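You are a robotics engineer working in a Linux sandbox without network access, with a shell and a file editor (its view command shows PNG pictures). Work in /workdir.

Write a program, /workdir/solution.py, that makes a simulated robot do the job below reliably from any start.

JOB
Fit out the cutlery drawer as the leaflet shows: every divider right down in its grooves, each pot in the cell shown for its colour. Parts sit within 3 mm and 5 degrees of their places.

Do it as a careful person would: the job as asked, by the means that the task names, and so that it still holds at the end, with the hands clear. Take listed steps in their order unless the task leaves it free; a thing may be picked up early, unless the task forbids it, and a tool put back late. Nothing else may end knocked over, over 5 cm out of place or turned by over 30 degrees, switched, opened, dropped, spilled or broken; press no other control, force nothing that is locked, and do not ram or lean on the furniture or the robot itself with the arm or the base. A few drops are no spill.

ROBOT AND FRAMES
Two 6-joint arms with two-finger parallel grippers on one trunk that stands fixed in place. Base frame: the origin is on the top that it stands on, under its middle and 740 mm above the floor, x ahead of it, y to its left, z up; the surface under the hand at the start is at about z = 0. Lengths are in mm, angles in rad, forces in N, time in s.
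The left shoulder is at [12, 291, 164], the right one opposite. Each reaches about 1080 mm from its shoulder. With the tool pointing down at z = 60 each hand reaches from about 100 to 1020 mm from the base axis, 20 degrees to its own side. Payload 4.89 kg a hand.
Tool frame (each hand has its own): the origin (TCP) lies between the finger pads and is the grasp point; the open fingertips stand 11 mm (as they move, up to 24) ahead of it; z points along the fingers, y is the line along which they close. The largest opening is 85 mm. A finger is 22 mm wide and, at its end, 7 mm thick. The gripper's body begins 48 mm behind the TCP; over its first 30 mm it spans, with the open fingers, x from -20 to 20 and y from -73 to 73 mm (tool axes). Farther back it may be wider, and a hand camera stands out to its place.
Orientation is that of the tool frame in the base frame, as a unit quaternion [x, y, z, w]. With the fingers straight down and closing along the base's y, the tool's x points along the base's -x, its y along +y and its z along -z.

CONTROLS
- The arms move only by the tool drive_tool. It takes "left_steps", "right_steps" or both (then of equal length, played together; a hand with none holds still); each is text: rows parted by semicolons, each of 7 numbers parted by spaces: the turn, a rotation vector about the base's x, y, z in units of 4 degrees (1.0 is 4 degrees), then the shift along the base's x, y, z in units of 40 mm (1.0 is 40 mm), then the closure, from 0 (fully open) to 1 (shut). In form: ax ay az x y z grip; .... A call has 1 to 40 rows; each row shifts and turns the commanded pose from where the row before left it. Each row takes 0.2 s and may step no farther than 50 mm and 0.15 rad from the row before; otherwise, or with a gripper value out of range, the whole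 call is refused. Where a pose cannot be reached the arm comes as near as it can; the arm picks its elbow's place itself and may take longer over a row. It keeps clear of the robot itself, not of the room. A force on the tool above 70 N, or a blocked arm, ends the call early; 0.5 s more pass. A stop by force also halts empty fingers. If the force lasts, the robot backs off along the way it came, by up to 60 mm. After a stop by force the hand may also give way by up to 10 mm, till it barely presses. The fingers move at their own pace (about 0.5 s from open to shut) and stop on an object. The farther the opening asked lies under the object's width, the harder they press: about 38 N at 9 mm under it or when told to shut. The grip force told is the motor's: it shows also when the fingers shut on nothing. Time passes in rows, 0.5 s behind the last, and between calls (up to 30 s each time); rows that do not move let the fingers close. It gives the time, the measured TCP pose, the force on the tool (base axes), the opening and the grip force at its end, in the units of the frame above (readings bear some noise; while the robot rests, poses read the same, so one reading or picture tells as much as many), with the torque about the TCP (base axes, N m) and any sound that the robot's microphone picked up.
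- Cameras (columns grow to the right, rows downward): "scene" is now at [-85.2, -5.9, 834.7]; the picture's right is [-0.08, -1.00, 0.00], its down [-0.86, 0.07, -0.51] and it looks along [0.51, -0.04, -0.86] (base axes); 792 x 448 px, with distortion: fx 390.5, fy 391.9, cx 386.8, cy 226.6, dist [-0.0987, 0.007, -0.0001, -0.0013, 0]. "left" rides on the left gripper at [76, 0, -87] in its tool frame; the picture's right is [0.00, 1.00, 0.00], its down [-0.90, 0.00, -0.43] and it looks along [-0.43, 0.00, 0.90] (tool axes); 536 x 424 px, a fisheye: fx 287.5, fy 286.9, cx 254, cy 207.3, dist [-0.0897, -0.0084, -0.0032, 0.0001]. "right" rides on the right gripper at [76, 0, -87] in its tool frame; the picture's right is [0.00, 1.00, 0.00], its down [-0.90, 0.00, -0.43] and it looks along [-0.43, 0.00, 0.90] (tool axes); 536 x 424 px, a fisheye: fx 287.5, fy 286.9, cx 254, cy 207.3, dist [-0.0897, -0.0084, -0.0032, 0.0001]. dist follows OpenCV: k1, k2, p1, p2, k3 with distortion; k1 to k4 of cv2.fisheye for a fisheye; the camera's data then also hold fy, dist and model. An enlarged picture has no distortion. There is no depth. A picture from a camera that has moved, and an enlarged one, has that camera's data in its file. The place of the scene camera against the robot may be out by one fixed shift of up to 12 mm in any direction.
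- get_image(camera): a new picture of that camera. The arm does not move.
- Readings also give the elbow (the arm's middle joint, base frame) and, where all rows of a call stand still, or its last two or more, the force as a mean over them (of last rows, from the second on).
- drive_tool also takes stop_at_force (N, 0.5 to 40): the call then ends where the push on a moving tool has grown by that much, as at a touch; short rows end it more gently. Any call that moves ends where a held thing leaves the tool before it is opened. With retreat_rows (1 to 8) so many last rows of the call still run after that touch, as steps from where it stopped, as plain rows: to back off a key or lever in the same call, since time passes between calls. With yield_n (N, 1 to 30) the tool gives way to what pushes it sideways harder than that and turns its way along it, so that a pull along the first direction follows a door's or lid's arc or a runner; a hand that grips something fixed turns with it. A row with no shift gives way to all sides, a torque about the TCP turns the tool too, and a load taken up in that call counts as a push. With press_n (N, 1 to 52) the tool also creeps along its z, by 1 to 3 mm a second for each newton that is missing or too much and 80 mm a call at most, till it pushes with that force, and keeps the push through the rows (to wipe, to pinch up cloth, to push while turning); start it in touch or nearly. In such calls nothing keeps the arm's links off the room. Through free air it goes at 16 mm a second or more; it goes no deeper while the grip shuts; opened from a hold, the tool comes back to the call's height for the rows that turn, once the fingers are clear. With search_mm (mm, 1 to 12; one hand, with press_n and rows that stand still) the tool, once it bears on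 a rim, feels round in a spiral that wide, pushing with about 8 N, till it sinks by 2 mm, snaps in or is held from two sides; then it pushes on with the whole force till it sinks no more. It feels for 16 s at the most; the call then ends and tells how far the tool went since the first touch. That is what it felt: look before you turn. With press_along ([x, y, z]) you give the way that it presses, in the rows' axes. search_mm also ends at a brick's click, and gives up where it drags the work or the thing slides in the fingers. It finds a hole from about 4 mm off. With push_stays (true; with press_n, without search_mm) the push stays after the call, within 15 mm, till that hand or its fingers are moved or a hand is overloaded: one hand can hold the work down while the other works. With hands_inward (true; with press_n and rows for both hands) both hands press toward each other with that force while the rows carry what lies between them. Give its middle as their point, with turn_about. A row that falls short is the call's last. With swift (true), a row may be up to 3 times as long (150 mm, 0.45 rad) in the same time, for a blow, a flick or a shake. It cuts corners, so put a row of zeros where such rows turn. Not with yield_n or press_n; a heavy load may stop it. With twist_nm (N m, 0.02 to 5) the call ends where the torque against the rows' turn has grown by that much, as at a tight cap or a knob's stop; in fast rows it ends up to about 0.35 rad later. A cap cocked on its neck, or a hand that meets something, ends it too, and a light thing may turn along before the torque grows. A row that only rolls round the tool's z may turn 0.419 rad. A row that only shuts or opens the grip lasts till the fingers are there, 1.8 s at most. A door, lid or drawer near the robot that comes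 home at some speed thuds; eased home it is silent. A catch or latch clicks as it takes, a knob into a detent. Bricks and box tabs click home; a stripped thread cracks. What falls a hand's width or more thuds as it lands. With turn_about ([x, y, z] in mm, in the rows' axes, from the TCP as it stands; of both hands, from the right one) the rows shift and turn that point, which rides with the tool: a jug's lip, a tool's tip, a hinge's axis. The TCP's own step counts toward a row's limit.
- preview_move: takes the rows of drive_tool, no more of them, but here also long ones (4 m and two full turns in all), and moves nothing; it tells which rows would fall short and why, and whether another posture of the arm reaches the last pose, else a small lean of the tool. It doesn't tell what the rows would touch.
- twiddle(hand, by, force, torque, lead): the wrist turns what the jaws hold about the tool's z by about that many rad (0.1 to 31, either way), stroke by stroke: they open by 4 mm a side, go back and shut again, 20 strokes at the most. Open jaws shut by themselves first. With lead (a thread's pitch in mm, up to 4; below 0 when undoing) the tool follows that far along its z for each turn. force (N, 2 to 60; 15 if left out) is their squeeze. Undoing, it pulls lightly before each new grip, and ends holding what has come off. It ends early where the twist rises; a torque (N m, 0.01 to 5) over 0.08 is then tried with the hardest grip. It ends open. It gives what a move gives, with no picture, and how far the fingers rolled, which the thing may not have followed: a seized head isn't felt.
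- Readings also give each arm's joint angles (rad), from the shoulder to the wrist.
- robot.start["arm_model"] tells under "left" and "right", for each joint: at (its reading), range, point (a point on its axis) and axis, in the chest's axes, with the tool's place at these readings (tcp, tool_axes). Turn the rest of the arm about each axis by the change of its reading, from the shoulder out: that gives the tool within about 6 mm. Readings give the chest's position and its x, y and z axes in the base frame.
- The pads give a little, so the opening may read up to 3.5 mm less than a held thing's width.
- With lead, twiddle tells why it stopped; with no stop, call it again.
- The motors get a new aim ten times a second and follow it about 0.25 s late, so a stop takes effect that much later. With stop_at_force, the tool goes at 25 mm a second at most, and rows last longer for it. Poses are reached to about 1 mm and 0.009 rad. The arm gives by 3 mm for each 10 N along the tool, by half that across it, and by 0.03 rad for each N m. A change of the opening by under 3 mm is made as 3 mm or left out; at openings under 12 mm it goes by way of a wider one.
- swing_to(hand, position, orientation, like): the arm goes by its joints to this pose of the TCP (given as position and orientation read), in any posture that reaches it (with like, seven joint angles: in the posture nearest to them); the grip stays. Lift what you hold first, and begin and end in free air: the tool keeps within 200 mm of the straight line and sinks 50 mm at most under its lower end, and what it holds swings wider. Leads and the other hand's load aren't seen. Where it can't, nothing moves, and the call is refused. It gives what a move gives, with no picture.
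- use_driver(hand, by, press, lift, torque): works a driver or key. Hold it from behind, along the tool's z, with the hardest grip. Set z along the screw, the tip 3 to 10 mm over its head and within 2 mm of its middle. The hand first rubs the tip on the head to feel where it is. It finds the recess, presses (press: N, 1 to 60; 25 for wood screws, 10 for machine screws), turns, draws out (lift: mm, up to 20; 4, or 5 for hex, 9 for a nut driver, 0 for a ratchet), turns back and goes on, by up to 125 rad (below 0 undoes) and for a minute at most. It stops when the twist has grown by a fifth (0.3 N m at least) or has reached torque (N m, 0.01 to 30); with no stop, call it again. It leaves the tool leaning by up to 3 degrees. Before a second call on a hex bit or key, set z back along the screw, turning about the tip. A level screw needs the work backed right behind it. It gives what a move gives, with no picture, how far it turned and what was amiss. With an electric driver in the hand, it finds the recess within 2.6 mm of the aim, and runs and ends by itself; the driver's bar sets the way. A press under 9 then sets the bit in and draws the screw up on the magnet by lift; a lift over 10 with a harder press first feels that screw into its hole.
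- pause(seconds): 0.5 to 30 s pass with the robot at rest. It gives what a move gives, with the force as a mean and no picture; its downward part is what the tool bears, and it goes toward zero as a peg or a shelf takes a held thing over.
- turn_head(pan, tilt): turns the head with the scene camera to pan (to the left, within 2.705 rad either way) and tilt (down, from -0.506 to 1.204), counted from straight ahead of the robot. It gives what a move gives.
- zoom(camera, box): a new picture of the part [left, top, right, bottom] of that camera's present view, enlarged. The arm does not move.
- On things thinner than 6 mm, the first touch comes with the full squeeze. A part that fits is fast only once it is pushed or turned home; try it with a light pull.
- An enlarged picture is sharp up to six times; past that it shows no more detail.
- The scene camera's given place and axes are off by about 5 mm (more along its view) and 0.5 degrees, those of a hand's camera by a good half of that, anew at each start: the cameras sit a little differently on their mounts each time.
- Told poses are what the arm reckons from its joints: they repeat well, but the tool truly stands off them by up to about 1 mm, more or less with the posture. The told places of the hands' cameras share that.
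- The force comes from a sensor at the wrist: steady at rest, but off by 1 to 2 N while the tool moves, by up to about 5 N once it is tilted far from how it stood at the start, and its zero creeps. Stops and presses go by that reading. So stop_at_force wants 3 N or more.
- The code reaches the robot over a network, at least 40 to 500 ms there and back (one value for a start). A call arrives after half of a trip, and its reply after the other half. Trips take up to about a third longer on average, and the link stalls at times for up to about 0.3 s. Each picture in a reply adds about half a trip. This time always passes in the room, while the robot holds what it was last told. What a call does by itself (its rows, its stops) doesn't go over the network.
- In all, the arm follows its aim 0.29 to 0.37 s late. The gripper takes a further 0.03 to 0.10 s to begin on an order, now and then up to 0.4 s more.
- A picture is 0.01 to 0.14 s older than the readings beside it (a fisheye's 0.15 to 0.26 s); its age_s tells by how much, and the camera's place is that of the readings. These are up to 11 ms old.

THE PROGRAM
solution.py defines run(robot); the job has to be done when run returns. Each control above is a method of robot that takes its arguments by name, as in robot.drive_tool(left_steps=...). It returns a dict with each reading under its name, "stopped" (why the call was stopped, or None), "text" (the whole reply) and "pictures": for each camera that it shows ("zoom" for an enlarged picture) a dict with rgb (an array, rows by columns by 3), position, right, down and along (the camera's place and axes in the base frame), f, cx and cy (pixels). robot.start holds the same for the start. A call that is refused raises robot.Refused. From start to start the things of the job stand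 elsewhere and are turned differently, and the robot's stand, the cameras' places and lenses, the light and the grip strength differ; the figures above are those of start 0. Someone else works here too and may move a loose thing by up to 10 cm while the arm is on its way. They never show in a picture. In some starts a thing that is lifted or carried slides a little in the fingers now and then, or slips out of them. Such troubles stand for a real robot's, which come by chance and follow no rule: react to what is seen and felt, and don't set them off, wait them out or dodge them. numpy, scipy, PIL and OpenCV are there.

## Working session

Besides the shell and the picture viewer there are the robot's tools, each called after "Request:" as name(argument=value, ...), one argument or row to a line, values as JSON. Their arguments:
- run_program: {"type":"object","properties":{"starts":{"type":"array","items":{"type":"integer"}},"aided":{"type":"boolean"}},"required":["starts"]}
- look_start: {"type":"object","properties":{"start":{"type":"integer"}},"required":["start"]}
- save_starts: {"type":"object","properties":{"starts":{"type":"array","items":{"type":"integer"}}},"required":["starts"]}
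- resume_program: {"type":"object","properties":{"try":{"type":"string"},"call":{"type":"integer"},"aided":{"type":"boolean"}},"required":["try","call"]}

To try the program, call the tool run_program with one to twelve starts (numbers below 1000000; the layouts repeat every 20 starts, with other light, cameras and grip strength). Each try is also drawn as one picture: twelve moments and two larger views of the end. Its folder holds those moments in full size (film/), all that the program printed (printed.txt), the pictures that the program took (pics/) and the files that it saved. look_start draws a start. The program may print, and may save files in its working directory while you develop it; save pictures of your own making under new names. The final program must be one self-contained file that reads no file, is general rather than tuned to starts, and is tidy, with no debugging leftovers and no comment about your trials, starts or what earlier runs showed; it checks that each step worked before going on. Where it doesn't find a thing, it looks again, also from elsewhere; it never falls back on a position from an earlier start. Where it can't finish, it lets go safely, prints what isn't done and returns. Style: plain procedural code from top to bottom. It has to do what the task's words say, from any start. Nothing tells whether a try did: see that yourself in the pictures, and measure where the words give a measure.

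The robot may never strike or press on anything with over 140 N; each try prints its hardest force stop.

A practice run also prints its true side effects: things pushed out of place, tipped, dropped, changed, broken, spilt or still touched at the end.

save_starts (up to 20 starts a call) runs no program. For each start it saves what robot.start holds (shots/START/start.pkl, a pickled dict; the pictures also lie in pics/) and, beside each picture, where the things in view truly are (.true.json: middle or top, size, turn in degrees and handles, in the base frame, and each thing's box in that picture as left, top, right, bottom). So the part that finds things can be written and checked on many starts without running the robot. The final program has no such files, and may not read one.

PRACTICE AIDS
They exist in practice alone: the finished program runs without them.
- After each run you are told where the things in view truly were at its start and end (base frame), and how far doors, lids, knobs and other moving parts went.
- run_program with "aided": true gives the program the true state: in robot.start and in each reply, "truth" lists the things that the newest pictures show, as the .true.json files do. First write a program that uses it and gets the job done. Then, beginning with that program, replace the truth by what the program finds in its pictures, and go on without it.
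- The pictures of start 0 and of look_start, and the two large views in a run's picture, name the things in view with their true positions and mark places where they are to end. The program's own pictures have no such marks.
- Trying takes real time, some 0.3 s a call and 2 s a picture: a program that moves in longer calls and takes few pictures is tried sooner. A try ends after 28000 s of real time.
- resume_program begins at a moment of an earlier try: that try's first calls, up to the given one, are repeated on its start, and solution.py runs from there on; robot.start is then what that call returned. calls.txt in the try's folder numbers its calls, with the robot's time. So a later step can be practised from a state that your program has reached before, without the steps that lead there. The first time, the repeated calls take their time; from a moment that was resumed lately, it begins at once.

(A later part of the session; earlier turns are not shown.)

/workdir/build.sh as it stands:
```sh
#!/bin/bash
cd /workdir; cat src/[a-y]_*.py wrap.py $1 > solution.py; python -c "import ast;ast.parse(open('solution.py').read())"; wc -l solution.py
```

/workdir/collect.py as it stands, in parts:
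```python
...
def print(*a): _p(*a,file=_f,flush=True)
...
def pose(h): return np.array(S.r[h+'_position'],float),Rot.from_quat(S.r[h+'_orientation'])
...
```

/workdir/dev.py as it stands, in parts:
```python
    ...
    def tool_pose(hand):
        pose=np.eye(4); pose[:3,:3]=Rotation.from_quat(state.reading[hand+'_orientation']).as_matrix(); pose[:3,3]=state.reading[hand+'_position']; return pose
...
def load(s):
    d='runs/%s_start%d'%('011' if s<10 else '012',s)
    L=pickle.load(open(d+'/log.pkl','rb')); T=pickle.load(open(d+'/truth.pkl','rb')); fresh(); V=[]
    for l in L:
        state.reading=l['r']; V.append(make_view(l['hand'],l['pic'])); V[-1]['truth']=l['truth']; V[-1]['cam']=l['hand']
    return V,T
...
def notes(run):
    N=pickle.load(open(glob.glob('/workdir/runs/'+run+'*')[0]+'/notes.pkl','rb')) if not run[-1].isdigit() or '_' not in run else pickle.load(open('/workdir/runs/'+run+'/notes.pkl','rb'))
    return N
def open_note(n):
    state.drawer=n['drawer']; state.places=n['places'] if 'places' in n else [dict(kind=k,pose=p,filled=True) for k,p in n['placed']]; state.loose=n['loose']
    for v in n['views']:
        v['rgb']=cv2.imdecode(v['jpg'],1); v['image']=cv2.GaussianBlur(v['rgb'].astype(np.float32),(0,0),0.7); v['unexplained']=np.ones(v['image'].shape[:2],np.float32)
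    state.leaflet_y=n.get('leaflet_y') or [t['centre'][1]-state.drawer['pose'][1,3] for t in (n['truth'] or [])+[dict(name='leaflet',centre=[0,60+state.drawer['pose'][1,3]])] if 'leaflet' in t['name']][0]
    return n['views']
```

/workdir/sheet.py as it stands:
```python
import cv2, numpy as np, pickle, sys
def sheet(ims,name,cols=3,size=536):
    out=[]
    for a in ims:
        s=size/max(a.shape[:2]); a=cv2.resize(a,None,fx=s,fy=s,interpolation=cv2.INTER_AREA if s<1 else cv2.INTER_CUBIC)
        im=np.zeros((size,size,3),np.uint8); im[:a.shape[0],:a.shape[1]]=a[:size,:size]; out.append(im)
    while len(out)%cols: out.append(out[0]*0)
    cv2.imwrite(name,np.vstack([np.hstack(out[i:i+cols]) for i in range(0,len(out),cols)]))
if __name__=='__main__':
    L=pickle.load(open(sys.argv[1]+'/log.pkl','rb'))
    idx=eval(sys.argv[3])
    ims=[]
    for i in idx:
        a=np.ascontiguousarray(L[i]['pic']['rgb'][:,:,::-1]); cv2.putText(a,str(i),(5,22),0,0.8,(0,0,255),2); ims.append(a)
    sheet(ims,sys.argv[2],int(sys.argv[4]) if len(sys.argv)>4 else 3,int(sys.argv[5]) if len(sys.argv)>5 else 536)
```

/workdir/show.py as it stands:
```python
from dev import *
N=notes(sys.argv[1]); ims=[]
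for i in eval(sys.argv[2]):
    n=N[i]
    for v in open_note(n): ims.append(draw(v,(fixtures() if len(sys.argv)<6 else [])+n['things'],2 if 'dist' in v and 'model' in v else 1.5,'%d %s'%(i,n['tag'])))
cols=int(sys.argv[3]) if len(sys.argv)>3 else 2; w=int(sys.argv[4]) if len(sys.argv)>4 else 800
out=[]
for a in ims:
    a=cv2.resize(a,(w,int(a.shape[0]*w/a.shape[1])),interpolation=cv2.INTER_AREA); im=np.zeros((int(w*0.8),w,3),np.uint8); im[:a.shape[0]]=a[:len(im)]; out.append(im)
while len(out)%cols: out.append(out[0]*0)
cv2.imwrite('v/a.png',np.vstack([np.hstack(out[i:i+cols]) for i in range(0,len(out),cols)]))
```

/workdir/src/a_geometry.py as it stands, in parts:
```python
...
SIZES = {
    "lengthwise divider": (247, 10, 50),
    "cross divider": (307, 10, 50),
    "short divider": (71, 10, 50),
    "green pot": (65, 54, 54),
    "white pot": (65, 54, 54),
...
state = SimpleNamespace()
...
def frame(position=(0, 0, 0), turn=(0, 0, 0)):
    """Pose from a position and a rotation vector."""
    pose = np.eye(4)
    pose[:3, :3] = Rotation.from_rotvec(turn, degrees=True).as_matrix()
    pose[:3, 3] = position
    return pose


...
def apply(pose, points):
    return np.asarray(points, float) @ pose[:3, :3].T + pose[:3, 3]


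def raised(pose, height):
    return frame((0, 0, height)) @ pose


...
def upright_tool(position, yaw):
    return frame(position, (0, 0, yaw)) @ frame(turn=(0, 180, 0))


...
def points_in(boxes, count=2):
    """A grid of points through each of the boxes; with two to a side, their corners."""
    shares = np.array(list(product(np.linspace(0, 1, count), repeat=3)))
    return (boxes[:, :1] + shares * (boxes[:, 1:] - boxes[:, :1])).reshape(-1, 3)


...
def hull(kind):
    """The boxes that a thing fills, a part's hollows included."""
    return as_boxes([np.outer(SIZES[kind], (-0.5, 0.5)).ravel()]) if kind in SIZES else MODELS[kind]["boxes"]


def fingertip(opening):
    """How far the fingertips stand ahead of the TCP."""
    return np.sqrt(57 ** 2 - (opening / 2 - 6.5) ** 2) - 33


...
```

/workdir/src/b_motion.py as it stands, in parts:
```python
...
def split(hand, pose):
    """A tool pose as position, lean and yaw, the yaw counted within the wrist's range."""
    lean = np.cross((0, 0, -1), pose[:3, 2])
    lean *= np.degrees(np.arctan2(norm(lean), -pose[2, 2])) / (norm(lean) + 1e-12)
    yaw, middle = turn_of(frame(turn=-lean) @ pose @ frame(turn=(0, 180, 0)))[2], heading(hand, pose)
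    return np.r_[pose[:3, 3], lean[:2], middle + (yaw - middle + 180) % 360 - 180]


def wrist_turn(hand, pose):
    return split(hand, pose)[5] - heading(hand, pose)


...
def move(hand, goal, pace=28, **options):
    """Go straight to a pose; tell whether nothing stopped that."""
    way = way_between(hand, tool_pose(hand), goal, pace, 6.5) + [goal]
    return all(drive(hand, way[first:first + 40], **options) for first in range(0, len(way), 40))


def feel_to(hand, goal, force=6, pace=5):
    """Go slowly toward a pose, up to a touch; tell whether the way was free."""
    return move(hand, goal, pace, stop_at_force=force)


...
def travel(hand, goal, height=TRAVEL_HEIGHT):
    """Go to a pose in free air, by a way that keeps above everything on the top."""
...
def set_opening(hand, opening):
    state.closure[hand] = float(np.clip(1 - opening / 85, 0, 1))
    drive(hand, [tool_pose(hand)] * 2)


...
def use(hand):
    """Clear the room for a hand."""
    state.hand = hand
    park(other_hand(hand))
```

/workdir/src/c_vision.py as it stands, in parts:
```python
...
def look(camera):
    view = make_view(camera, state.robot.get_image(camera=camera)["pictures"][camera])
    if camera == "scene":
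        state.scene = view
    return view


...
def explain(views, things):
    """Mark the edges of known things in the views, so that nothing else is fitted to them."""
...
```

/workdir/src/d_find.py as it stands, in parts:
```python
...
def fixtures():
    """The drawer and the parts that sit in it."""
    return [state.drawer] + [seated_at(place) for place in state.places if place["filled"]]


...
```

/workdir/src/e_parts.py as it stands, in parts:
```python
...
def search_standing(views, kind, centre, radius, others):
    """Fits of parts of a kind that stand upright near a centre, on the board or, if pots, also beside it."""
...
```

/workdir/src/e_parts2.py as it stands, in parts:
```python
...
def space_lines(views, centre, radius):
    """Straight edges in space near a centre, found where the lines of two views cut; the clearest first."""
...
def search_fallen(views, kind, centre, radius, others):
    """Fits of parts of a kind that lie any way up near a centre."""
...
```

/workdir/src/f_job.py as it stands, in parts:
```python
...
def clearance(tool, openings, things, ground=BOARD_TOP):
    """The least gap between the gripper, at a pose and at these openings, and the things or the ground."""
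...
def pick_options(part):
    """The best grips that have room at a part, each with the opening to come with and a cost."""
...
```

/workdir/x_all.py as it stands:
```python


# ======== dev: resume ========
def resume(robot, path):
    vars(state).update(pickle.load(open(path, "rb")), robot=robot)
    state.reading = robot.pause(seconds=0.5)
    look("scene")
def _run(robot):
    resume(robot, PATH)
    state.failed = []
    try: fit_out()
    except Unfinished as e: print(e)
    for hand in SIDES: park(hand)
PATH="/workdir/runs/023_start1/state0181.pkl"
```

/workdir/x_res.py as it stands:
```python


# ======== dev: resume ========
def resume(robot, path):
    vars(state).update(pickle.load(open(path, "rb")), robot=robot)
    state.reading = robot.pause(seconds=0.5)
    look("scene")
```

Request:
run_program(
  starts=[2,4,5,6,7,8,9,10],
  aided=true,
)

```text
start 2: the program ran to its end; ended at 1063 s after 557 calls; force stops 0; side effects: none; picture: runs/028_start2/film.png
truly, at the start (base frame, mm): lengthwise divider middle [370.0, 305.0, 37.0], turned -90.0 degrees; lengthwise divider middle [370.0, 350.0, 37.0], turned -90.0 degrees; lengthwise divider middle [370.0, 395.0, 37.0], turned -90.0 degrees; cross divider middle [370.0, 440.0, 37.0], turned 0.0 degrees; short divider middle [260.0, -165.0, 37.0], turned -90.0 degrees; short divider middle [305.0, -165.0, 37.0], turned -90.0 degrees; short divider middle [350.0, -165.0, 37.0], turned -90.0 degrees; green pot middle [410.0, -165.0, 39.0], turned -90.0 degrees; white pot middle [545.0, -188.0, 35.0], turned 0.0 degrees; green pot middle [440.0, -359.0, 27.0], turned -120.0 degrees; white pot middle [410.0, -265.0, 39.0], turned -90.0 degrees; cutlery drawer leaflet middle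 [654.0, 188.0, 133.0], turned -92.0 degrees; drawer box middle [366.0, 85.0, 52.0], turned -90.0 degrees; orange t-shirt middle [672.0, -334.0, 44.0], its own corners (two of the hem, then the upper outer ends) [[680.0, -427.0, 3.0], [654.0, -323.0, 2.0], [801.0, -414.0, 12.0], [613.0, -402.0, 1.0]], the middle of its top edge [704.0, -223.0, 5.0], 12% lying open; drawer parts board middle [370.0, 85.0, 13.0], turned -90.0 degrees
truly, at the end (base frame, mm): lengthwise divider middle [375.0, 7.0, 45.0], turned -90.0 degrees; lengthwise divider middle [375.0, 85.0, 45.0], turned -90.0 degrees; lengthwise divider middle [375.0, 162.0, 45.0], turned -90.0 degrees; cross divider middle [433.0, 85.0, 45.0], turned -90.0 degrees; short divider middle [335.0, -31.0, 45.0], turned -90.0 degrees; short divider middle [335.0, 201.0, 45.0], turned -90.0 degrees; short divider middle [335.0, 46.0, 45.0], turned -90.0 degrees; green pot middle [467.0, 200.0, 47.0], turned -90.0 degrees; white pot middle [466.0, 124.0, 47.0], turned -91.0 degrees; green pot middle [466.0, 45.0, 47.0], turned -90.0 degrees; white pot middle [465.0, -31.0, 47.0], turned 91.0 degrees
Trying again: DROPPED lengthwise divider at [375.  61. 146.].
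Trying again: DROPPED cross divider at [401. 231. 146.].
Trying again: DROPPED short divider at [ 347. -137.  146.].
Trying again: DROPPED white pot at [460. -57. 138.].
The drawer is fitted out.
end t=1063 calls 557 cpu 197 placed 11

start 4: the program did not end by itself; ended at 367 s after 179 calls; force stops 0; side effects: none; picture: runs/028_start4/film.png
truly, at the start (base frame, mm): lengthwise divider middle [370.0, 305.0, 37.0], turned -90.0 degrees; lengthwise divider middle [370.0, 350.0, 37.0], turned -90.0 degrees; lengthwise divider middle [370.0, 395.0, 37.0], turned -90.0 degrees; cross divider middle [370.0, 440.0, 37.0], turned 0.0 degrees; short divider middle [260.0, -165.0, 37.0], turned -90.0 degrees; short divider middle [305.0, -165.0, 37.0], turned -90.0 degrees; short divider middle [350.0, -165.0, 37.0], turned -90.0 degrees; green pot middle [410.0, -165.0, 39.0], turned -90.0 degrees; white pot middle [501.0, -178.0, 39.0], turned -112.0 degrees; green pot middle [522.0, -285.0, 39.0], turned -38.0 degrees; white pot middle [395.0, -332.0, 36.0], turned 54.0 degrees; orange t-shirt middle [672.0, -334.0, 44.0], its own corners (two of the hem, then the upper outer ends) [[680.0, -427.0, 3.0], [654.0, -323.0, 2.0], [801.0, -414.0, 12.0], [613.0, -402.0, 1.0]], the middle of its top edge [704.0, -223.0, 5.0], 12% lying open; cutlery drawer leaflet middle [670.0, 202.0, 133.0], turned -88.0 degrees; drawer box middle [366.0, 85.0, 52.0], turned -90.0 degrees; drawer parts board middle [370.0, 85.0, 13.0], turned -90.0 degrees
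truly, at the end (base frame, mm): lengthwise divider middle [375.0, 7.0, 45.0], turned -90.0 degrees; lengthwise divider middle [375.0, 85.0, 45.0], turned -90.0 degrees; lengthwise divider middle [370.0, 340.0, 51.0], turned -90.0 degrees; cross divider middle [370.0, 440.0, 37.0], turned 0.0 degrees; short divider middle [260.0, -165.0, 37.0], turned -90.0 degrees; short divider middle [305.0, -165.0, 37.0], turned -90.0 degrees; short divider middle [350.0, -165.0, 37.0], turned -90.0 degrees; green pot middle [410.0, -165.0, 39.0], turned -90.0 degrees; white pot middle [501.0, -178.0, 39.0], turned -112.0 degrees; green pot middle [522.0, -285.0, 39.0], turned -38.0 degrees; white pot middle [395.0, -333.0, 36.0], turned 54.0 degrees
Trying again: DROPPED lengthwise divider at [375. 111. 146.].
Trying again: DROPPED lengthwise divider at [373. 317. 146.].

start 5: the program ran to its end; ended at 1498 s after 700 calls; force stops 0; side effects: none; picture: runs/028_start5/film.png
truly, at the start (base frame, mm): lengthwise divider middle [370.0, 255.0, 37.0], turned -90.0 degrees; lengthwise divider middle [370.0, 300.0, 37.0], turned -90.0 degrees; lengthwise divider middle [370.0, 345.0, 37.0], turned -90.0 degrees; cross divider middle [370.0, 390.0, 37.0], turned 0.0 degrees; short divider middle [260.0, -215.0, 37.0], turned -90.0 degrees; short divider middle [305.0, -215.0, 37.0], turned -90.0 degrees; short divider middle [350.0, -215.0, 37.0], turned -90.0 degrees; green pot middle [410.0, -215.0, 39.0], turned -90.0 degrees; white pot middle [528.0, -235.0, 39.0], turned -160.0 degrees; green pot middle [496.0, -414.0, 27.0], turned 131.0 degrees; white pot middle [402.0, -385.0, 35.0], turned -111.0 degrees; orange t-shirt middle [672.0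, -384.0, 44.0], its own corners (two of the hem, then the upper outer ends) [[680.0, -477.0, 3.0], [654.0, -373.0, 2.0], [801.0, -464.0, 12.0], [613.0, -452.0, 1.0]], the middle of its top edge [704.0, -273.0, 5.0], 12% lying open; cutlery drawer leaflet middle [674.0, 62.0, 133.0], turned -94.0 degrees; drawer box middle [366.0, 35.0, 52.0], turned -90.0 degrees; drawer parts board middle [370.0, 35.0, 13.0], turned -90.0 degrees
truly, at the end (base frame, mm): lengthwise divider middle [375.0, -42.0, 45.0], turned -90.0 degrees; lengthwise divider middle [375.0, 35.0, 45.0], turned -90.0 degrees; lengthwise divider middle [375.0, 112.0, 45.0], turned -90.0 degrees; cross divider middle [433.0, 35.0, 45.0], turned 90.0 degrees; short divider middle [335.0, -3.0, 45.0], turned -90.0 degrees; short divider middle [335.0, 151.0, 45.0], turned -90.0 degrees; short divider middle [335.0, -81.0, 45.0], turned -89.0 degrees; green pot middle [466.0, 152.0, 47.0], turned -90.0 degrees; white pot middle [466.0, 74.0, 47.0], turned -91.0 degrees; green pot middle [465.0, -4.0, 47.0], turned -90.0 degrees; white pot middle [467.0, -83.0, 47.0], turned -90.0 degrees; orange t-shirt middle [672.0, -384.0, 44.0], its own corners (two of the hem, then the upper outer ends) [[680.0, -477.0, 3.0], [654.0, -373.0, 2.0], [801.0, -464.0, 12.0], [613.0, -452.0, 1.0]], the middle of its top edge [704.0, -273.0, 5.0], 12% lying open
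Trying again: DROPPED lengthwise divider at [372. 241. 146.].
Trying again: DROPPED cross divider at [410. 130. 146.].
Trying again: DROPPED short divider at [343. -72. 146.].
Trying again: DROPPED green pot at [437. -33. 138.].
Trying again: DROPPED white pot at [491. -55. 138.].
Trying again: DROPPED white pot at [ 412. -335.  139.].
Trying again: DROPPED green pot at [ 474. -116.  138.].
The drawer is fitted out.
end t=1498 calls 700 cpu 334 placed 11

start 6: the program ran to its end; ended at 1140 s after 612 calls; force stops 0; side effects: none; picture: runs/028_start6/film.png
truly, at the start (base frame, mm): lengthwise divider middle [370.0, 105.0, 37.0], turned -90.0 degrees; lengthwise divider middle [370.0, 150.0, 37.0], turned -90.0 degrees; lengthwise divider middle [370.0, 195.0, 37.0], turned -90.0 degrees; cross divider middle [370.0, 240.0, 37.0], turned 0.0 degrees; short divider middle [260.0, -365.0, 37.0], turned -90.0 degrees; short divider middle [305.0, -365.0, 37.0], turned -90.0 degrees; short divider middle [350.0, -365.0, 37.0], turned -90.0 degrees; green pot middle [410.0, -365.0, 39.0], turned -90.0 degrees; white pot middle [488.0, -388.0, 39.0], turned 7.0 degrees; green pot middle [550.0, -465.0, 34.0], turned 95.0 degrees; white pot middle [410.0, -465.0, 39.0], turned -90.0 degrees; cutlery drawer leaflet middle [683.0, -109.0, 133.0], turned -91.0 degrees; drawer box middle [366.0, -115.0, 52.0], turned -90.0 degrees; orange t-shirt middle [672.0, -533.0, 44.0], its own corners (two of the hem, then the upper outer ends) [[680.0, -627.0, 3.0], [654.0, -523.0, 2.0], [801.0, -614.0, 12.0], [613.0, -602.0, 1.0]], the middle of its top edge [704.0, -423.0, 5.0], 12% lying open; drawer parts board middle [370.0, -115.0, 13.0],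 turned -90.0 degrees
truly, at the end (base frame, mm): lengthwise divider middle [375.0, -192.0, 45.0], turned -90.0 degrees; lengthwise divider middle [375.0, -115.0, 45.0], turned -90.0 degrees; lengthwise divider middle [375.0, -37.0, 45.0], turned -90.0 degrees; cross divider middle [433.0, -115.0, 45.0], turned 90.0 degrees; short divider middle [335.0, -231.0, 45.0], turned -90.0 degrees; short divider middle [335.0, 1.0, 45.0], turned 90.0 degrees; short divider middle [335.0, -153.0, 45.0], turned -90.0 degrees; green pot middle [466.0, 0.0, 47.0], turned -90.0 degrees; white pot middle [465.0, -77.0, 47.0], turned 89.0 degrees; green pot middle [467.0, -153.0, 47.0], turned 90.0 degrees; white pot middle [467.0, -230.0, 47.0], turned -91.0 degrees; orange t-shirt middle [669.0, -530.0, 40.0], its own corners (two of the hem, then the upper outer ends) [[680.0, -627.0, 3.0], [653.0, -522.0, 2.0], [806.0, -605.0, 12.0], [613.0, -602.0, 1.0]], the middle of its top edge [703.0, -421.0, 3.0], 12% lying open
Trying again: DROPPED lengthwise divider at [ 374. -138.  146.].
Trying again: DROPPED lengthwise divider at [371.  70. 146.].
Trying again: DROPPED cross divider at [427. -91. 146.].
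Trying again: DROPPED short divider at [ 314. -259.  146.].
Trying again: DROPPED green pot at [ 543. -438.  140.].
The drawer is fitted out.
end t=1140 calls 612 cpu 216 placed 11

start 7: the program ran to its end; ended at 1491 s after 733 calls; force stops 0; side effects: none; picture: runs/028_start7/film.png
truly, at the start (base frame, mm): lengthwise divider middle [320.0, 205.0, 37.0], turned -90.0 degrees; lengthwise divider middle [320.0, 250.0, 37.0], turned -90.0 degrees; lengthwise divider middle [320.0, 295.0, 37.0], turned -90.0 degrees; cross divider middle [320.0, 340.0, 37.0], turned 0.0 degrees; short divider middle [210.0, -265.0, 37.0], turned -90.0 degrees; short divider middle [255.0, -265.0, 37.0], turned -90.0 degrees; short divider middle [300.0, -265.0, 37.0], turned -90.0 degrees; green pot middle [360.0, -265.0, 39.0], turned -90.0 degrees; white pot middle [440.0, -339.0, 39.0], turned -1.0 degrees; green pot middle [480.0, -438.0, 35.0], turned 65.0 degrees; white pot middle [379.0, -450.0, 33.0], turned 129.0 degrees; drawer box middle [316.0, -15.0, 52.0], turned -90.0 degrees; drawer parts board middle [320.0, -15.0, 13.0], turned -90.0 degrees; orange t-shirt middle [622.0, -433.0, 44.0], its own corners (two of the hem, then the upper outer ends) [[630.0, -527.0, 3.0], [604.0, -423.0, 2.0], [751.0, -514.0, 12.0], [563.0, -502.0, 1.0]], the middle of its top edge [654.0, -323.0, 5.0], 12% lying open; cutlery drawer leaflet middle [632.0, 102.0, 133.0], turned -88.0 degrees
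truly, at the end (base frame, mm): lengthwise divider middle [325.0, -93.0, 45.0], turned -90.0 degrees; lengthwise divider middle [325.0, -15.0, 45.0], turned -90.0 degrees; lengthwise divider middle [325.0, 62.0, 45.0], turned -90.0 degrees; cross divider middle [383.0, -15.0, 45.0], turned 90.0 degrees; short divider middle [285.0, -131.0, 45.0], turned -90.0 degrees; short divider middle [285.0, 102.0, 45.0], turned -90.0 degrees; short divider middle [286.0, -54.0, 45.0], turned -90.0 degrees; green pot middle [416.0, 101.0, 47.0], turned -89.0 degrees; white pot middle [416.0, 24.0, 47.0], turned -90.0 degrees; green pot middle [417.0, -55.0, 47.0], turned 90.0 degrees; white pot middle [417.0, -130.0, 47.0], turned 90.0 degrees; orange t-shirt middle [622.0, -433.0, 44.0], its own corners (two of the hem, then the upper outer ends) [[630.0, -527.0, 3.0], [604.0, -423.0, 2.0], [751.0, -514.0, 12.0], [563.0, -502.0, 1.0]], the middle of its top edge [654.0, -323.0, 5.0], 12% lying open
Trying again: DROPPED lengthwise divider at [323. -12. 146.].
Trying again: DROPPED lengthwise divider at [324. 140. 146.].
Trying again: a lengthwise divider left the fingers no room.
Trying again: a lengthwise divider left the fingers no room.
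Trying again: DROPPED cross divider at [341. 193. 146.].
Trying again: a short divider is no longer where it was seen.
Trying again: a short divider is no longer where it was seen.
Trying again: a short divider is no longer where it was seen.
Trying again: a white pot slipped out of the fingers.
Trying again: DROPPED white pot at [427. -81. 138.].
Trying again: DROPPED green pot at [ 447. -234.  138.].
The drawer is fitted out.
end t=1491 calls 733 cpu 421 placed 11

start 8: the program ran to its end; ended at 2669 s after 612 calls; force stops 0; side effects: none; picture: runs/028_start8/film.png
truly, at the start (base frame, mm): lengthwise divider middle [370.0, 205.0, 37.0], turned -90.0 degrees; lengthwise divider middle [370.0, 250.0, 37.0], turned -90.0 degrees; lengthwise divider middle [370.0, 295.0, 37.0], turned -90.0 degrees; cross divider middle [370.0, 340.0, 37.0], turned 0.0 degrees; short divider middle [260.0, -265.0, 37.0], turned -90.0 degrees; short divider middle [305.0, -265.0, 37.0], turned -90.0 degrees; short divider middle [350.0, -265.0, 37.0], turned -90.0 degrees; green pot middle [410.0, -265.0, 39.0], turned -90.0 degrees; white pot middle [521.0, -285.0, 39.0], turned -31.0 degrees; green pot middle [486.0, -450.0, 27.0], turned -1.0 degrees; white pot middle [410.0, -365.0, 39.0], turned -90.0 degrees; cutlery drawer leaflet middle [675.0, 4.0, 133.0], turned -93.0 degrees; orange t-shirt middle [672.0, -433.0, 44.0], its own corners (two of the hem, then the upper outer ends) [[680.0, -527.0, 3.0], [654.0, -423.0, 2.0], [801.0, -514.0, 12.0], [613.0, -502.0, 1.0]], the middle of its top edge [704.0, -323.0, 5.0], 12% lying open; drawer box middle [366.0, -15.0, 52.0], turned -90.0 degrees; drawer parts board middle [370.0, -15.0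, 13.0], turned -90.0 degrees
truly, at the end (base frame, mm): lengthwise divider middle [375.0, -93.0, 45.0], turned -90.0 degrees; lengthwise divider middle [375.0, -15.0, 45.0], turned -90.0 degrees; lengthwise divider middle [369.0, 312.0, 35.0], turned -90.0 degrees; cross divider middle [370.0, 342.0, 37.0], turned 0.0 degrees; short divider middle [260.0, -265.0, 37.0], turned -90.0 degrees; short divider middle [305.0, -265.0, 37.0], turned -90.0 degrees; short divider middle [350.0, -265.0, 37.0], turned -90.0 degrees; green pot middle [410.0, -265.0, 39.0], turned -90.0 degrees; white pot middle [521.0, -285.0, 39.0], turned -31.0 degrees; green pot middle [486.0, -450.0, 27.0], turned -1.0 degrees; white pot middle [410.0, -365.0, 39.0], turned -90.0 degrees; orange t-shirt middle [672.0, -433.0, 44.0], its own corners (two of the hem, then the upper outer ends) [[680.0, -527.0, 3.0], [654.0, -423.0, 2.0], [801.0, -514.0, 12.0], [613.0, -502.0, 1.0]], the middle of its top edge [704.0, -323.0, 5.0], 12% lying open
Trying again: DROPPED lengthwise divider at [375. -39. 146.].
Trying again: DROPPED lengthwise divider at [371. 269. 146.].
Trying again: a lengthwise divider left the fingers no room.
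Trying again: a lengthwise divider left the fingers no room.
Trying again: a lengthwise divider left the fingers no room.
Trying again: the fingers met something beside a lengthwise divider.
Trying again: the fingers met something beside a lengthwise divider.
Trying again: no lengthwise divider was found.
Trying again: no lengthwise divider was found.
Not done: too many attempts failed in a row. Still to fit: lengthwise divider, cross divider, short divider, short divider, short divider, green pot, white pot, green pot, white pot.
end t=2644 calls 612 cpu 1375 placed 2

start 9: the program ran to its end; ended at 1327 s after 630 calls; force stops 0; side effects: none; picture: runs/028_start9/film.png
truly, at the start (base frame, mm): lengthwise divider middle [370.0, 255.0, 37.0], turned -90.0 degrees; lengthwise divider middle [370.0, 300.0, 37.0], turned -90.0 degrees; lengthwise divider middle [370.0, 345.0, 37.0], turned -90.0 degrees; cross divider middle [370.0, 390.0, 37.0], turned 0.0 degrees; short divider middle [260.0, -215.0, 37.0], turned -90.0 degrees; short divider middle [305.0, -215.0, 37.0], turned -90.0 degrees; short divider middle [350.0, -215.0, 37.0], turned -90.0 degrees; green pot middle [410.0, -215.0, 39.0], turned -90.0 degrees; white pot middle [495.0, -215.0, 39.0], turned -90.0 degrees; green pot middle [514.0, -389.0, 35.0], turned -49.0 degrees; white pot middle [400.0, -379.0, 36.0], turned 70.0 degrees; cutlery drawer leaflet middle [656.0, 37.0, 133.0], turned -89.0 degrees; orange t-shirt middle [672.0, -384.0, 44.0], its own corners (two of the hem, then the upper outer ends) [[680.0, -477.0, 3.0], [654.0, -373.0, 2.0], [801.0, -464.0, 12.0], [613.0, -452.0, 1.0]], the middle of its top edge [704.0, -273.0, 5.0], 12% lying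 open; drawer parts board middle [370.0, 35.0, 13.0], turned -90.0 degrees; drawer box middle [366.0, 35.0, 52.0], turned -90.0 degrees
truly, at the end (base frame, mm): lengthwise divider middle [375.0, -43.0, 45.0], turned -90.0 degrees; lengthwise divider middle [375.0, 35.0, 45.0], turned -90.0 degrees; lengthwise divider middle [375.0, 113.0, 45.0], turned -90.0 degrees; cross divider middle [433.0, 35.0, 45.0], turned 90.0 degrees; short divider middle [335.0, -81.0, 45.0], turned 90.0 degrees; short divider middle [335.0, -4.0, 45.0], turned -90.0 degrees; short divider middle [335.0, 151.0, 45.0], turned -90.0 degrees; green pot middle [466.0, 151.0, 47.0], turned -90.0 degrees; white pot middle [467.0, 75.0, 47.0], turned -89.0 degrees; green pot middle [467.0, -3.0, 47.0], turned -90.0 degrees; white pot middle [467.0, -82.0, 47.0], turned 90.0 degrees; orange t-shirt middle [672.0, -384.0, 44.0], its own corners (two of the hem, then the upper outer ends) [[680.0, -477.0, 3.0], [654.0, -373.0, 2.0], [801.0, -464.0, 12.0], [613.0, -452.0, 1.0]], the middle of its top edge [704.0, -273.0, 5.0], 12% lying open
Trying again: DROPPED lengthwise divider at [372. 319. 146.].
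Trying again: DROPPED cross divider at [422.  82. 146.].
Trying again: DROPPED short divider at [336. 125. 146.].
Trying again: DROPPED short divider at [ 310. -126.  146.].
Trying again: DROPPED green pot at [451.  46. 138.].
Trying again: the fingers did not close on a white pot.
Trying again: a white pot slipped out of the fingers.
The drawer is fitted out.
end t=1327 calls 630 cpu 288 placed 11

start 10: the program ran to its end; ended at 2451 s after 606 calls; force stops 0; side effects: none; picture: runs/028_start10/film.png
truly, at the start (base frame, mm): lengthwise divider middle [370.0, 155.0, 37.0], turned -90.0 degrees; lengthwise divider middle [370.0, 200.0, 37.0], turned -90.0 degrees; lengthwise divider middle [370.0, 245.0, 37.0], turned -90.0 degrees; cross divider middle [370.0, 290.0, 37.0], turned 0.0 degrees; short divider middle [260.0, -315.0, 37.0], turned -90.0 degrees; short divider middle [305.0, -315.0, 37.0], turned -90.0 degrees; short divider middle [350.0, -315.0, 37.0], turned -90.0 degrees; green pot middle [417.0, -329.0, 39.0], turned -174.0 degrees; white pot middle [495.0, -315.0, 39.0], turned -90.0 degrees; green pot middle [520.0, -491.0, 34.0], turned -62.0 degrees; white pot middle [418.0, -503.0, 33.0], turned -50.0 degrees; cutlery drawer leaflet middle [671.0, -64.0, 133.0], turned -88.0 degrees; drawer box middle [366.0, -65.0, 52.0], turned -90.0 degrees; drawer parts board middle [370.0, -65.0, 13.0], turned -90.0 degrees; orange t-shirt middle [672.0, -483.0, 44.0], its own corners (two of the hem, then the upper outer ends) [[680.0, -577.0, 3.0], [654.0, -473.0, 2.0], [801.0, -564.0, 12.0], [613.0, -552.0, 1.0]], the middle of its top edge [704.0, -373.0, 5.0], 12% lying open
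truly, at the end (base frame, mm): lengthwise divider middle [375.0, -144.0, 45.0], turned -90.0 degrees; lengthwise divider middle [375.0, -66.0, 45.0], turned -90.0 degrees; lengthwise divider middle [371.0, 118.0, 30.0], turned -90.0 degrees; cross divider middle [370.0, 290.0, 37.0], turned 0.0 degrees; short divider middle [260.0, -315.0, 37.0], turned -90.0 degrees; short divider middle [305.0, -315.0, 37.0], turned -90.0 degrees; short divider middle [350.0, -315.0, 37.0], turned -90.0 degrees; green pot middle [417.0, -329.0, 39.0], turned -174.0 degrees; white pot middle [495.0, -315.0, 39.0], turned -90.0 degrees; green pot middle [520.0, -491.0, 34.0], turned -62.0 degrees; white pot middle [418.0, -504.0, 33.0], turned -50.0 degrees; orange t-shirt middle [672.0, -483.0, 44.0], its own corners (two of the hem, then the upper outer ends) [[680.0, -577.0, 3.0], [654.0, -473.0, 2.0], [801.0, -564.0, 12.0], [613.0, -552.0, 1.0]], the middle of its top edge [704.0, -373.0, 5.0], 12% lying open
Trying again: DROPPED lengthwise divider at [ 376. -116.  146.].
Trying again: DROPPED lengthwise divider at [374. 115. 146.].
Trying again: a lengthwise divider left the fingers no room.
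Trying again: a lengthwise divider left the fingers no room.
Trying again: a lengthwise divider left the fingers no room.
Trying again: a lengthwise divider left the fingers no room.
Trying again: a lengthwise divider left the fingers no room.
Trying again: a lengthwise divider left the fingers no room.
Trying again: no lengthwise divider was found.
Not done: too many attempts failed in a row. Still to fit: lengthwise divider, cross divider, short divider, short divider, short divider, green pot, white pot, green pot, white pot.
end t=2426 calls 606 cpu 1253 placed 2
```

```bash
cd /workdir; ls runs/028_start4 | tr '\n' ' '; tail -5 runs/028_start4/printed.txt | cut -c1-300; tail -4 runs/028_start4/calls.txt; tail -8 runs/028_start4/log.txt | cut -c1-200; for s in 8 10; do echo == $s; awk '/DROPPED/{n++} n>=2' runs/028_start$s/log.txt | grep -v "merit 0.[0-3]" | grep -v "^\[.*survey" | cut -c1-170 | head -26; done
```

```text
calls.txt film film.png log.txt pics printed.txt solution.py state0043.pkl state0045.pkl state0081.pkl state0092.pkl state0105.pkl state0107.pkl state0155.pkl state0166.pkl Trying again: DROPPED lengthwise divider at [375. 111. 146.].
Trying again: DROPPED lengthwise divider at [373. 317. 146.].
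176 340.7 s get_image
177 361.9 s drive_tool
178 366.4 s drive_tool
179 366.5 s zoom
[26] seated t=296 call 150 cpu 73: 0.83 0.83 0.95 lengthwise divider [-0.07  0.02 -0.43 -0.09  0.2  -0.08]
[27] inspect t=296 call 150 cpu 73: [-0.07  0.02 -0.43 -0.09  0.2  -0.08]
      length [375.3  84.2  44.6] yaw -0.1 tilt 0.2 support 0.83 err [ 0.3 -0.8 -0.4] true yaw -90.0 tilt 0
[28] grip t=305 call 155 cpu 74: 0.7 left 10 28 [  0.     0.   -18.98   0.     0.     0.  ]
      length [371.  394.6  37.3] yaw -0.1 tilt 0.0 support 0.79 merit 0.79 err [ 1.  -0.4  0.3] true yaw -90.0 tilt 0
[29] close look t=311 call 159 cpu 74: 0.96274857476455 [ 0.36  0.08 -0.13  0.01  0.03  0.02]
      length [371.3 394.7  37.1] yaw -0.0 tilt 0.1 support 0.87 err [ 1.3 -0.3  0.1] true yaw -90.0 tilt 0
[30] mishap t=325 call 166 cpu 74: DROPPED lengthwise divider at [373. 317. 146.]
== 8
[26] mishap t=394 call 159 cpu 75: DROPPED lengthwise divider at [371. 269. 146.]
      length [370.  312.4  35.1] yaw 0.1 tilt 70.6 support 0.76 merit 0.76 err [0.  0.4 0.1] true yaw -90.0 tilt 71
      length [368.  324.6  85.3] yaw 0.1 tilt 155.6 support 0.45 merit 0.45 err [-2.  12.6 50.3] true yaw -90.0 tilt 71
      length [400.5 344.4  37.3] yaw 180.0 tilt 0.9 support 0.48 merit 0.48 err [30.5 32.4  2.3] true yaw -90.0 tilt 71
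[28] drag t=442 call 173 cpu 125: [-22.5  -38.97   0.  ] 10.765049529200724
      length [370.  312.4  35.1] yaw 0.1 tilt 70.6 support 0.76 merit 0.76 err [0.  0.4 0.1] true yaw -90.0 tilt 71
[29] mishap t=494 call 180 cpu 125: a lengthwise divider left the fingers no room
      length [369.8 312.5  35. ] yaw 0.0 tilt 69.6 support 0.68 merit 0.61 err [ 0.8  0.5 -0. ] true yaw -90.0 tilt 71
      length [363.  340.   47.8] yaw 179.7 tilt 157.0 support 0.47 merit 0.47 err [-6.  28.  12.8] true yaw -90.0 tilt 71
      length [380.9 335.3  80.8] yaw -0.2 tilt 154.9 support 0.41 merit 0.41 err [11.9 23.3 45.8] true yaw -90.0 tilt 71
[31] drag t=543 call 195 cpu 176: [-22.5  -38.97   0.  ] 10.80095443526892
      length [369.8 312.5  35. ] yaw 0.0 tilt 69.6 support 0.68 merit 0.61 err [ 0.8  0.5 -0. ] true yaw -90.0 tilt 71
[32] mishap t=595 call 202 cpu 176: a lengthwise divider left the fingers no room
      length [369.3 312.4  35.3] yaw 0.0 tilt 69.4 support 0.67 merit 0.53 err [0.3 0.4 0.3] true yaw -90.0 tilt 71
      length [365.6 345.3  35.2] yaw 0.1 tilt 23.1 support 0.43 merit 0.43 err [-3.4 33.3  0.2] true yaw -90.0 tilt 71
      length [378.5 324.6  83.8] yaw 0.8 tilt 156.8 support 0.42 merit 0.42 err [ 9.5 12.6 48.8] true yaw -90.0 tilt 71
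      length [369.5 312.4  35. ] yaw 0.1 tilt 70.4 support 0.73 merit 0.59 err [0.5 0.4 0. ] true yaw -90.0 tilt 71
      length [366.1 350.3  28.3] yaw 0.1 tilt 27.8 support 0.46 merit 0.46 err [-2.9 38.3 -6.7] true yaw -90.0 tilt 71
      length [355.2 324.6  84.8] yaw 0.0 tilt 24.3 support 0.44 merit 0.44 err [-13.8  12.6  49.8] true yaw -90.0 tilt 71
[35] drag t=716 call 230 cpu 269: [-22.5  -38.97   0.  ] 10.822053443368134
      length [369.5 312.4  35. ] yaw 0.1 tilt 70.4 support 0.73 merit 0.59 err [0.5 0.4 0. ] true yaw -90.0 tilt 71
[36] mishap t=766 call 237 cpu 269: a lengthwise divider left the fingers no room
      length [368.9 312.4  35.2] yaw 0.0 tilt 69.2 support 0.68 merit 0.47 err [-0.1  0.4  0.2] true yaw -90.0 tilt 71
      length [366.6 342.6  40.7] yaw 0.1 tilt 21.3 support 0.47 merit 0.47 err [-2.4 30.6  5.7] true yaw -90.0 tilt 71
      length [344.  325.6  81.2] yaw -179.8 tilt 157.1 support 0.43 merit 0.43 err [-25.   13.6  46.2] true yaw -90.0 tilt 71
      length [369.  312.5  34.9] yaw 0.1 tilt 70.3 support 0.73 merit 0.52 err [-0.   0.5 -0.1] true yaw -90.0 tilt 71
== 10
[26] mishap t=366 call 156 cpu 72: DROPPED lengthwise divider at [374. 115. 146.]
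      length [372.  118.8  31. ] yaw 0.1 tilt 50.6 support 0.78 merit 0.78 err [ 1.  -0.2 -0. ] true yaw -90.0 tilt 51
      cross  [371.  290.3  36.7] yaw -0.0 tilt 0.1 support 0.77 merit 0.77 err [ 1.   0.3 -0.3] true yaw 0.0 tilt 0
      length [341.1 276.6  78.9] yaw -179.5 tilt 35.0 support 0.46 merit 0.46 err [-29.9 157.6  47.9] true yaw -90.0 tilt 51
      length [359.7  96.5  35.9] yaw 0.3 tilt 0.7 support 0.48 merit 0.48 err [-11.3 -22.5   4.9] true yaw -90.0 tilt 51
[28] drag t=412 call 170 cpu 121: [22.5  38.97  0.  ] 6.302038855915157
      length [372.  118.8  31. ] yaw 0.1 tilt 50.6 support 0.78 merit 0.78 err [ 1.  -0.2 -0. ] true yaw -90.0 tilt 51
[29] mishap t=463 call 177 cpu 121: a lengthwise divider left the fingers no room
      length [371.9 118.8  31.2] yaw 0.1 tilt 50.7 support 0.80 merit 0.73 err [ 0.9 -0.2  0.2] true yaw -90.0 tilt 52
      cross  [371.  290.2  37. ] yaw -0.0 tilt 0.2 support 0.76 merit 0.76 err [ 1.   0.2 -0. ] true yaw 0.0 tilt 0
      length [336.1 269.2  51. ] yaw 178.4 tilt 159.1 support 0.47 merit 0.47 err [-34.9 150.2  20. ] true yaw -90.0 tilt 52
      length [372.2  96.4  35.9] yaw 0.5 tilt 0.5 support 0.44 merit 0.44 err [  1.2 -22.6   4.9] true yaw -90.0 tilt 52
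[31] drag t=507 call 192 cpu 170: [22.5  38.97  0.  ] 6.229111965548896
      length [371.9 118.8  31.2] yaw 0.1 tilt 50.7 support 0.80 merit 0.73 err [ 0.9 -0.2  0.2] true yaw -90.0 tilt 52
[32] mishap t=559 call 199 cpu 170: a lengthwise divider left the fingers no room
      length [372.  118.7  31.1] yaw 0.1 tilt 51.2 support 0.79 merit 0.65 err [ 1.  -0.3  0.1] true yaw -90.0 tilt 52
      cross  [370.8 290.3  36.7] yaw -0.1 tilt 0.2 support 0.76 merit 0.76 err [ 0.8  0.3 -0.3] true yaw 0.0 tilt 0
      length [368.7  96.2  35.5] yaw 0.1 tilt 0.5 support 0.42 merit 0.42 err [ -2.3 -22.8   4.5] true yaw -90.0 tilt 52
[34] drag t=603 call 214 cpu 217: [22.5  38.97  0.  ] 6.145382136887747
      length [372.  118.7  31.1] yaw 0.1 tilt 51.2 support 0.79 merit 0.65 err [ 1.  -0.3  0.1] true yaw -90.0 tilt 52
[35] mishap t=652 call 221 cpu 217: a lengthwise divider left the fingers no room
      cross  [371.2 290.2  37. ] yaw -0.0 tilt 0.2 support 0.77 merit 0.77 err [ 1.2  0.2 -0. ] true yaw 0.0 tilt 0
      length [371.2 270.5  73.6] yaw 0.3 tilt 26.4 support 0.48 merit 0.48 err [  0.2 151.5  42.6] true yaw -90.0 tilt 53
      length [372.  118.7  30.9] yaw 0.0 tilt 51.7 support 0.75 merit 0.54 err [ 1.  -0.3 -0.1] true yaw -90.0 tilt 53
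      cross  [371.  289.9  37.4] yaw -0.0 tilt 0.2 support 0.69 merit 0.69 err [ 1.  -0.1  0.4] true yaw 0.0 tilt 0
      length [361.3 280.4  84.9] yaw 0.0 tilt 157.8 support 0.47 merit 0.47 err [ -9.7 161.4  53.9] true yaw -90.0 tilt 53
```

```bash
cd /workdir; export OMP_NUM_THREADS=1 OPENBLAS_NUM_THREADS=1; free -m | head -2; cat > t18.py <<'E'
from dev import *
import dev
for run,i in (('028_start8',28),('028_start10',28)):
    n=notes(run)[i]; open_note(n); part=n['things'][0]; state.failed=[]
    state.loose=[l for l in n['loose']]
    c=apply(part['pose'],points_in(hull(part['kind'])))[:4]
    print(run,'section',c[:,1:].round().tolist(),[(l['kind'][:5],l['pose'][:3,3].round()) for l in state.loose],state.drawer['pose'][:3,3])
    O=sorted(pick_options(part),key=lambda o:o['cost']); print(len(O))
    for o in O[:5]: print('  ',round(o['cost'],1),o['grip']['width'],o['opening'],split('left',o['tool']).round(),round(wrist_turn('left',o['tool'])))
E
python t18.py; grep -c preview runs/028_start10/calls.txt; sed -n '168,178p' runs/028_start10/calls.txt | tr '\n' ';'; python show.py 028_start8 "[27]" 2 700 x; cp v/a.png v/b.png; python - <<'E'
import cv2
a=cv2.imread('/workdir/v/b.png'); cv2.imwrite('/workdir/v/a.png',cv2.resize(a[:560,700:],None,fx=1.5,fy=1.5))
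E
```

```text
               total        used        free      shared  buff/cache   available
Mem:            3984         251        3819          13          74        3733
028_start8 section [[287.0, 31.0], [334.0, 48.0], [290.0, 22.0], [337.0, 39.0]] [('cross', array([370., 340.,  37.]))] [375.52 -15.27  20.  ]
0
028_start10 section [[135.0, 11.0], [96.0, 43.0], [141.0, 19.0], [103.0, 51.0]] [('cross', array([371., 290.,  37.]))] [375.98 -65.35  20.  ]
0
131
168 411.7 s drive_tool;169 412.0 s zoom;170 441.9 s preview_move;171 444.0 s drive_tool;172 449.6 s drive_tool;173 451.2 s drive_tool;174 456.8 s drive_tool;175 461.1 s drive_tool;176 462.9 s drive_tool;177 463.2 s get_image;178 465.4 s drive_tool;
```

View /workdir/v/a.png

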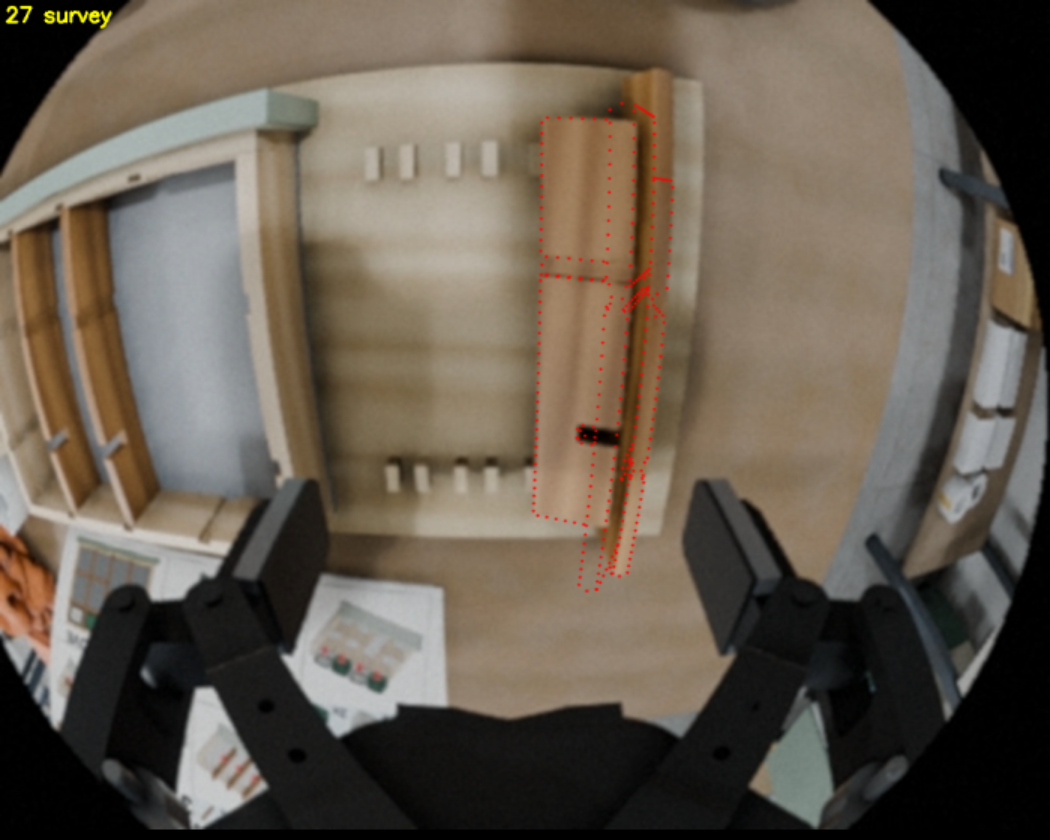

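```bash
cd /workdir; ls runs/028_start10/state01[5-7]* runs/028_start8/state01[5-7]*; cat > x_t.py <<'E'
def _run(robot):
    resume(robot, PATH)
    part = notes_part = pickle.load(open(PATH.rsplit("/", 1)[0] + "/notes.pkl", "rb"))[28]["things"][0]
    hand = "left"; use(hand); pose = part["pose"]
    up = abs(pose[2, :3]).argmax(); spot = np.zeros(3); spot[up] = 0.5 * np.sign(pose[2, up]); spot[2] = -0.1
    tool = upright_tool(apply(pose, spot * SIZES[part["kind"]]) + (0, 0, fingertip(0)), 90)
    print(clearance(tool, [0], fixtures()))
    set_opening(hand, 0); travel(hand, raised(tool, 70))
    print(feel_to(hand, raised(tool, -6), 5, 3), (tool_pose(hand) - tool)[:3, 3])
    for k in range(3):
        move(hand, frame((22, 0, 0)) @ tool_pose(hand), 3, press_n=7)
        print((tool_pose(hand) - tool)[:3, 3], state.reading[hand + "_contact_force"], state.reading["stopped"])
    move(hand, raised(tool_pose(hand), 140)); look(hand)
E
echo 'PATH="/workdir/runs/028_start10/state0169.pkl"' | cat x_res.py x_t.py - > x_all.py; ./build.sh x_all.py
export OMP_NUM_THREADS=1 OPENBLAS_NUM_THREADS=1; cat > t19.py <<'E'
from dev import *
import tracemalloc
n=notes('028_start8')[27]; V=open_note(n); explain(V,fixtures()); c=np.array([371,269,0.])
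for f in (lambda: search_standing(V[:3],'cross divider',c,200,fixtures()), lambda: space_lines(V,c,190), lambda: search_fallen(V,'lengthwise divider',c,190,fixtures()),lambda: search_fallen(V,'white pot',c,190,fixtures())):
    tracemalloc.start(); t=time.process_time(); r=f(); print(tracemalloc.get_traced_memory()[1]>>20,'MB %.0fs'%(time.process_time()-t),len(r[0])); tracemalloc.stop()
E
python t19.py
```

```text
runs/028_start10/state0156.pkl
runs/028_start10/state0169.pkl
runs/028_start10/state0177.pkl
runs/028_start8/state0159.pkl
runs/028_start8/state0172.pkl
1548 solution.py
215 MB 9s 5
94 MB 1s 84368
2595 MB 30s 5
94 MB 10s 5
```

Request:
resume_program(
  try="028_start10",
  call=169,
  aided=true,
)

```text
start 10: the program ran to its end; ended at 440 s after 11 calls; force stops 0; side effects: none; picture: runs/029_start10/film.png
truly, at the start (base frame, mm): lengthwise divider middle [370.0, 155.0, 37.0], turned -90.0 degrees; lengthwise divider middle [370.0, 200.0, 37.0], turned -90.0 degrees; lengthwise divider middle [370.0, 245.0, 37.0], turned -90.0 degrees; cross divider middle [370.0, 290.0, 37.0], turned 0.0 degrees; short divider middle [260.0, -315.0, 37.0], turned -90.0 degrees; short divider middle [305.0, -315.0, 37.0], turned -90.0 degrees; short divider middle [350.0, -315.0, 37.0], turned -90.0 degrees; green pot middle [417.0, -329.0, 39.0], turned -174.0 degrees; white pot middle [495.0, -315.0, 39.0], turned -90.0 degrees; green pot middle [520.0, -491.0, 34.0], turned -62.0 degrees; white pot middle [418.0, -503.0, 33.0], turned -50.0 degrees; cutlery drawer leaflet middle [671.0, -64.0, 133.0], turned -88.0 degrees; drawer box middle [366.0, -65.0, 52.0], turned -90.0 degrees; drawer parts board middle [370.0, -65.0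, 13.0], turned -90.0 degrees; orange t-shirt middle [672.0, -483.0, 44.0], its own corners (two of the hem, then the upper outer ends) [[680.0, -577.0, 3.0], [654.0, -473.0, 2.0], [801.0, -564.0, 12.0], [613.0, -552.0, 1.0]], the middle of its top edge [704.0, -373.0, 5.0], 12% lying open
truly, at the end (base frame, mm): lengthwise divider middle [376.0, -149.0, 45.0], turned -90.0 degrees; lengthwise divider middle [376.0, -71.0, 45.0], turned -90.0 degrees; lengthwise divider middle [377.0, 116.0, 17.0], turned 42.0 degrees; cross divider middle [370.0, 290.0, 37.0], turned 0.0 degrees; short divider middle [260.0, -315.0, 37.0], turned -90.0 degrees; short divider middle [305.0, -315.0, 37.0], turned -90.0 degrees; short divider middle [350.0, -315.0, 37.0], turned -90.0 degrees; green pot middle [417.0, -329.0, 39.0], turned -174.0 degrees; white pot middle [495.0, -315.0, 39.0], turned -90.0 degrees; green pot middle [520.0, -491.0, 34.0], turned -62.0 degrees; white pot middle [418.0, -504.0, 33.0], turned -50.0 degrees; drawer box middle [367.0, -72.0, 52.0], turned -90.0 degrees; drawer parts board middle [370.0, -65.0, 13.0], turned -90.0 degrees; cutlery drawer leaflet middle [671.0, -64.0, 133.0], turned -88.0 degrees; orange t-shirt middle [672.0, -483.0, 44.0], its own corners (two of the hem, then the upper outer ends) [[680.0, -577.0, 3.0], [654.0, -473.0, 2.0], [801.0, -564.0, 12.0], [613.0, -552.0, 1.0]], the middle of its top edge [704.0, -373.0, 5.0], 12% lying open
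10.206776849410517
False [0.1  0.43 8.98]
[21.7   0.33  4.78] [-2.9, 1.2, 5.2] None
[44.1   0.63  0.48] [-2.2, 0.4, 4.2] None
[66.9   0.83 -8.42] [-0.6, 0.3, 0.2] None
end t=440 calls 11 cpu 0 placed 2
```

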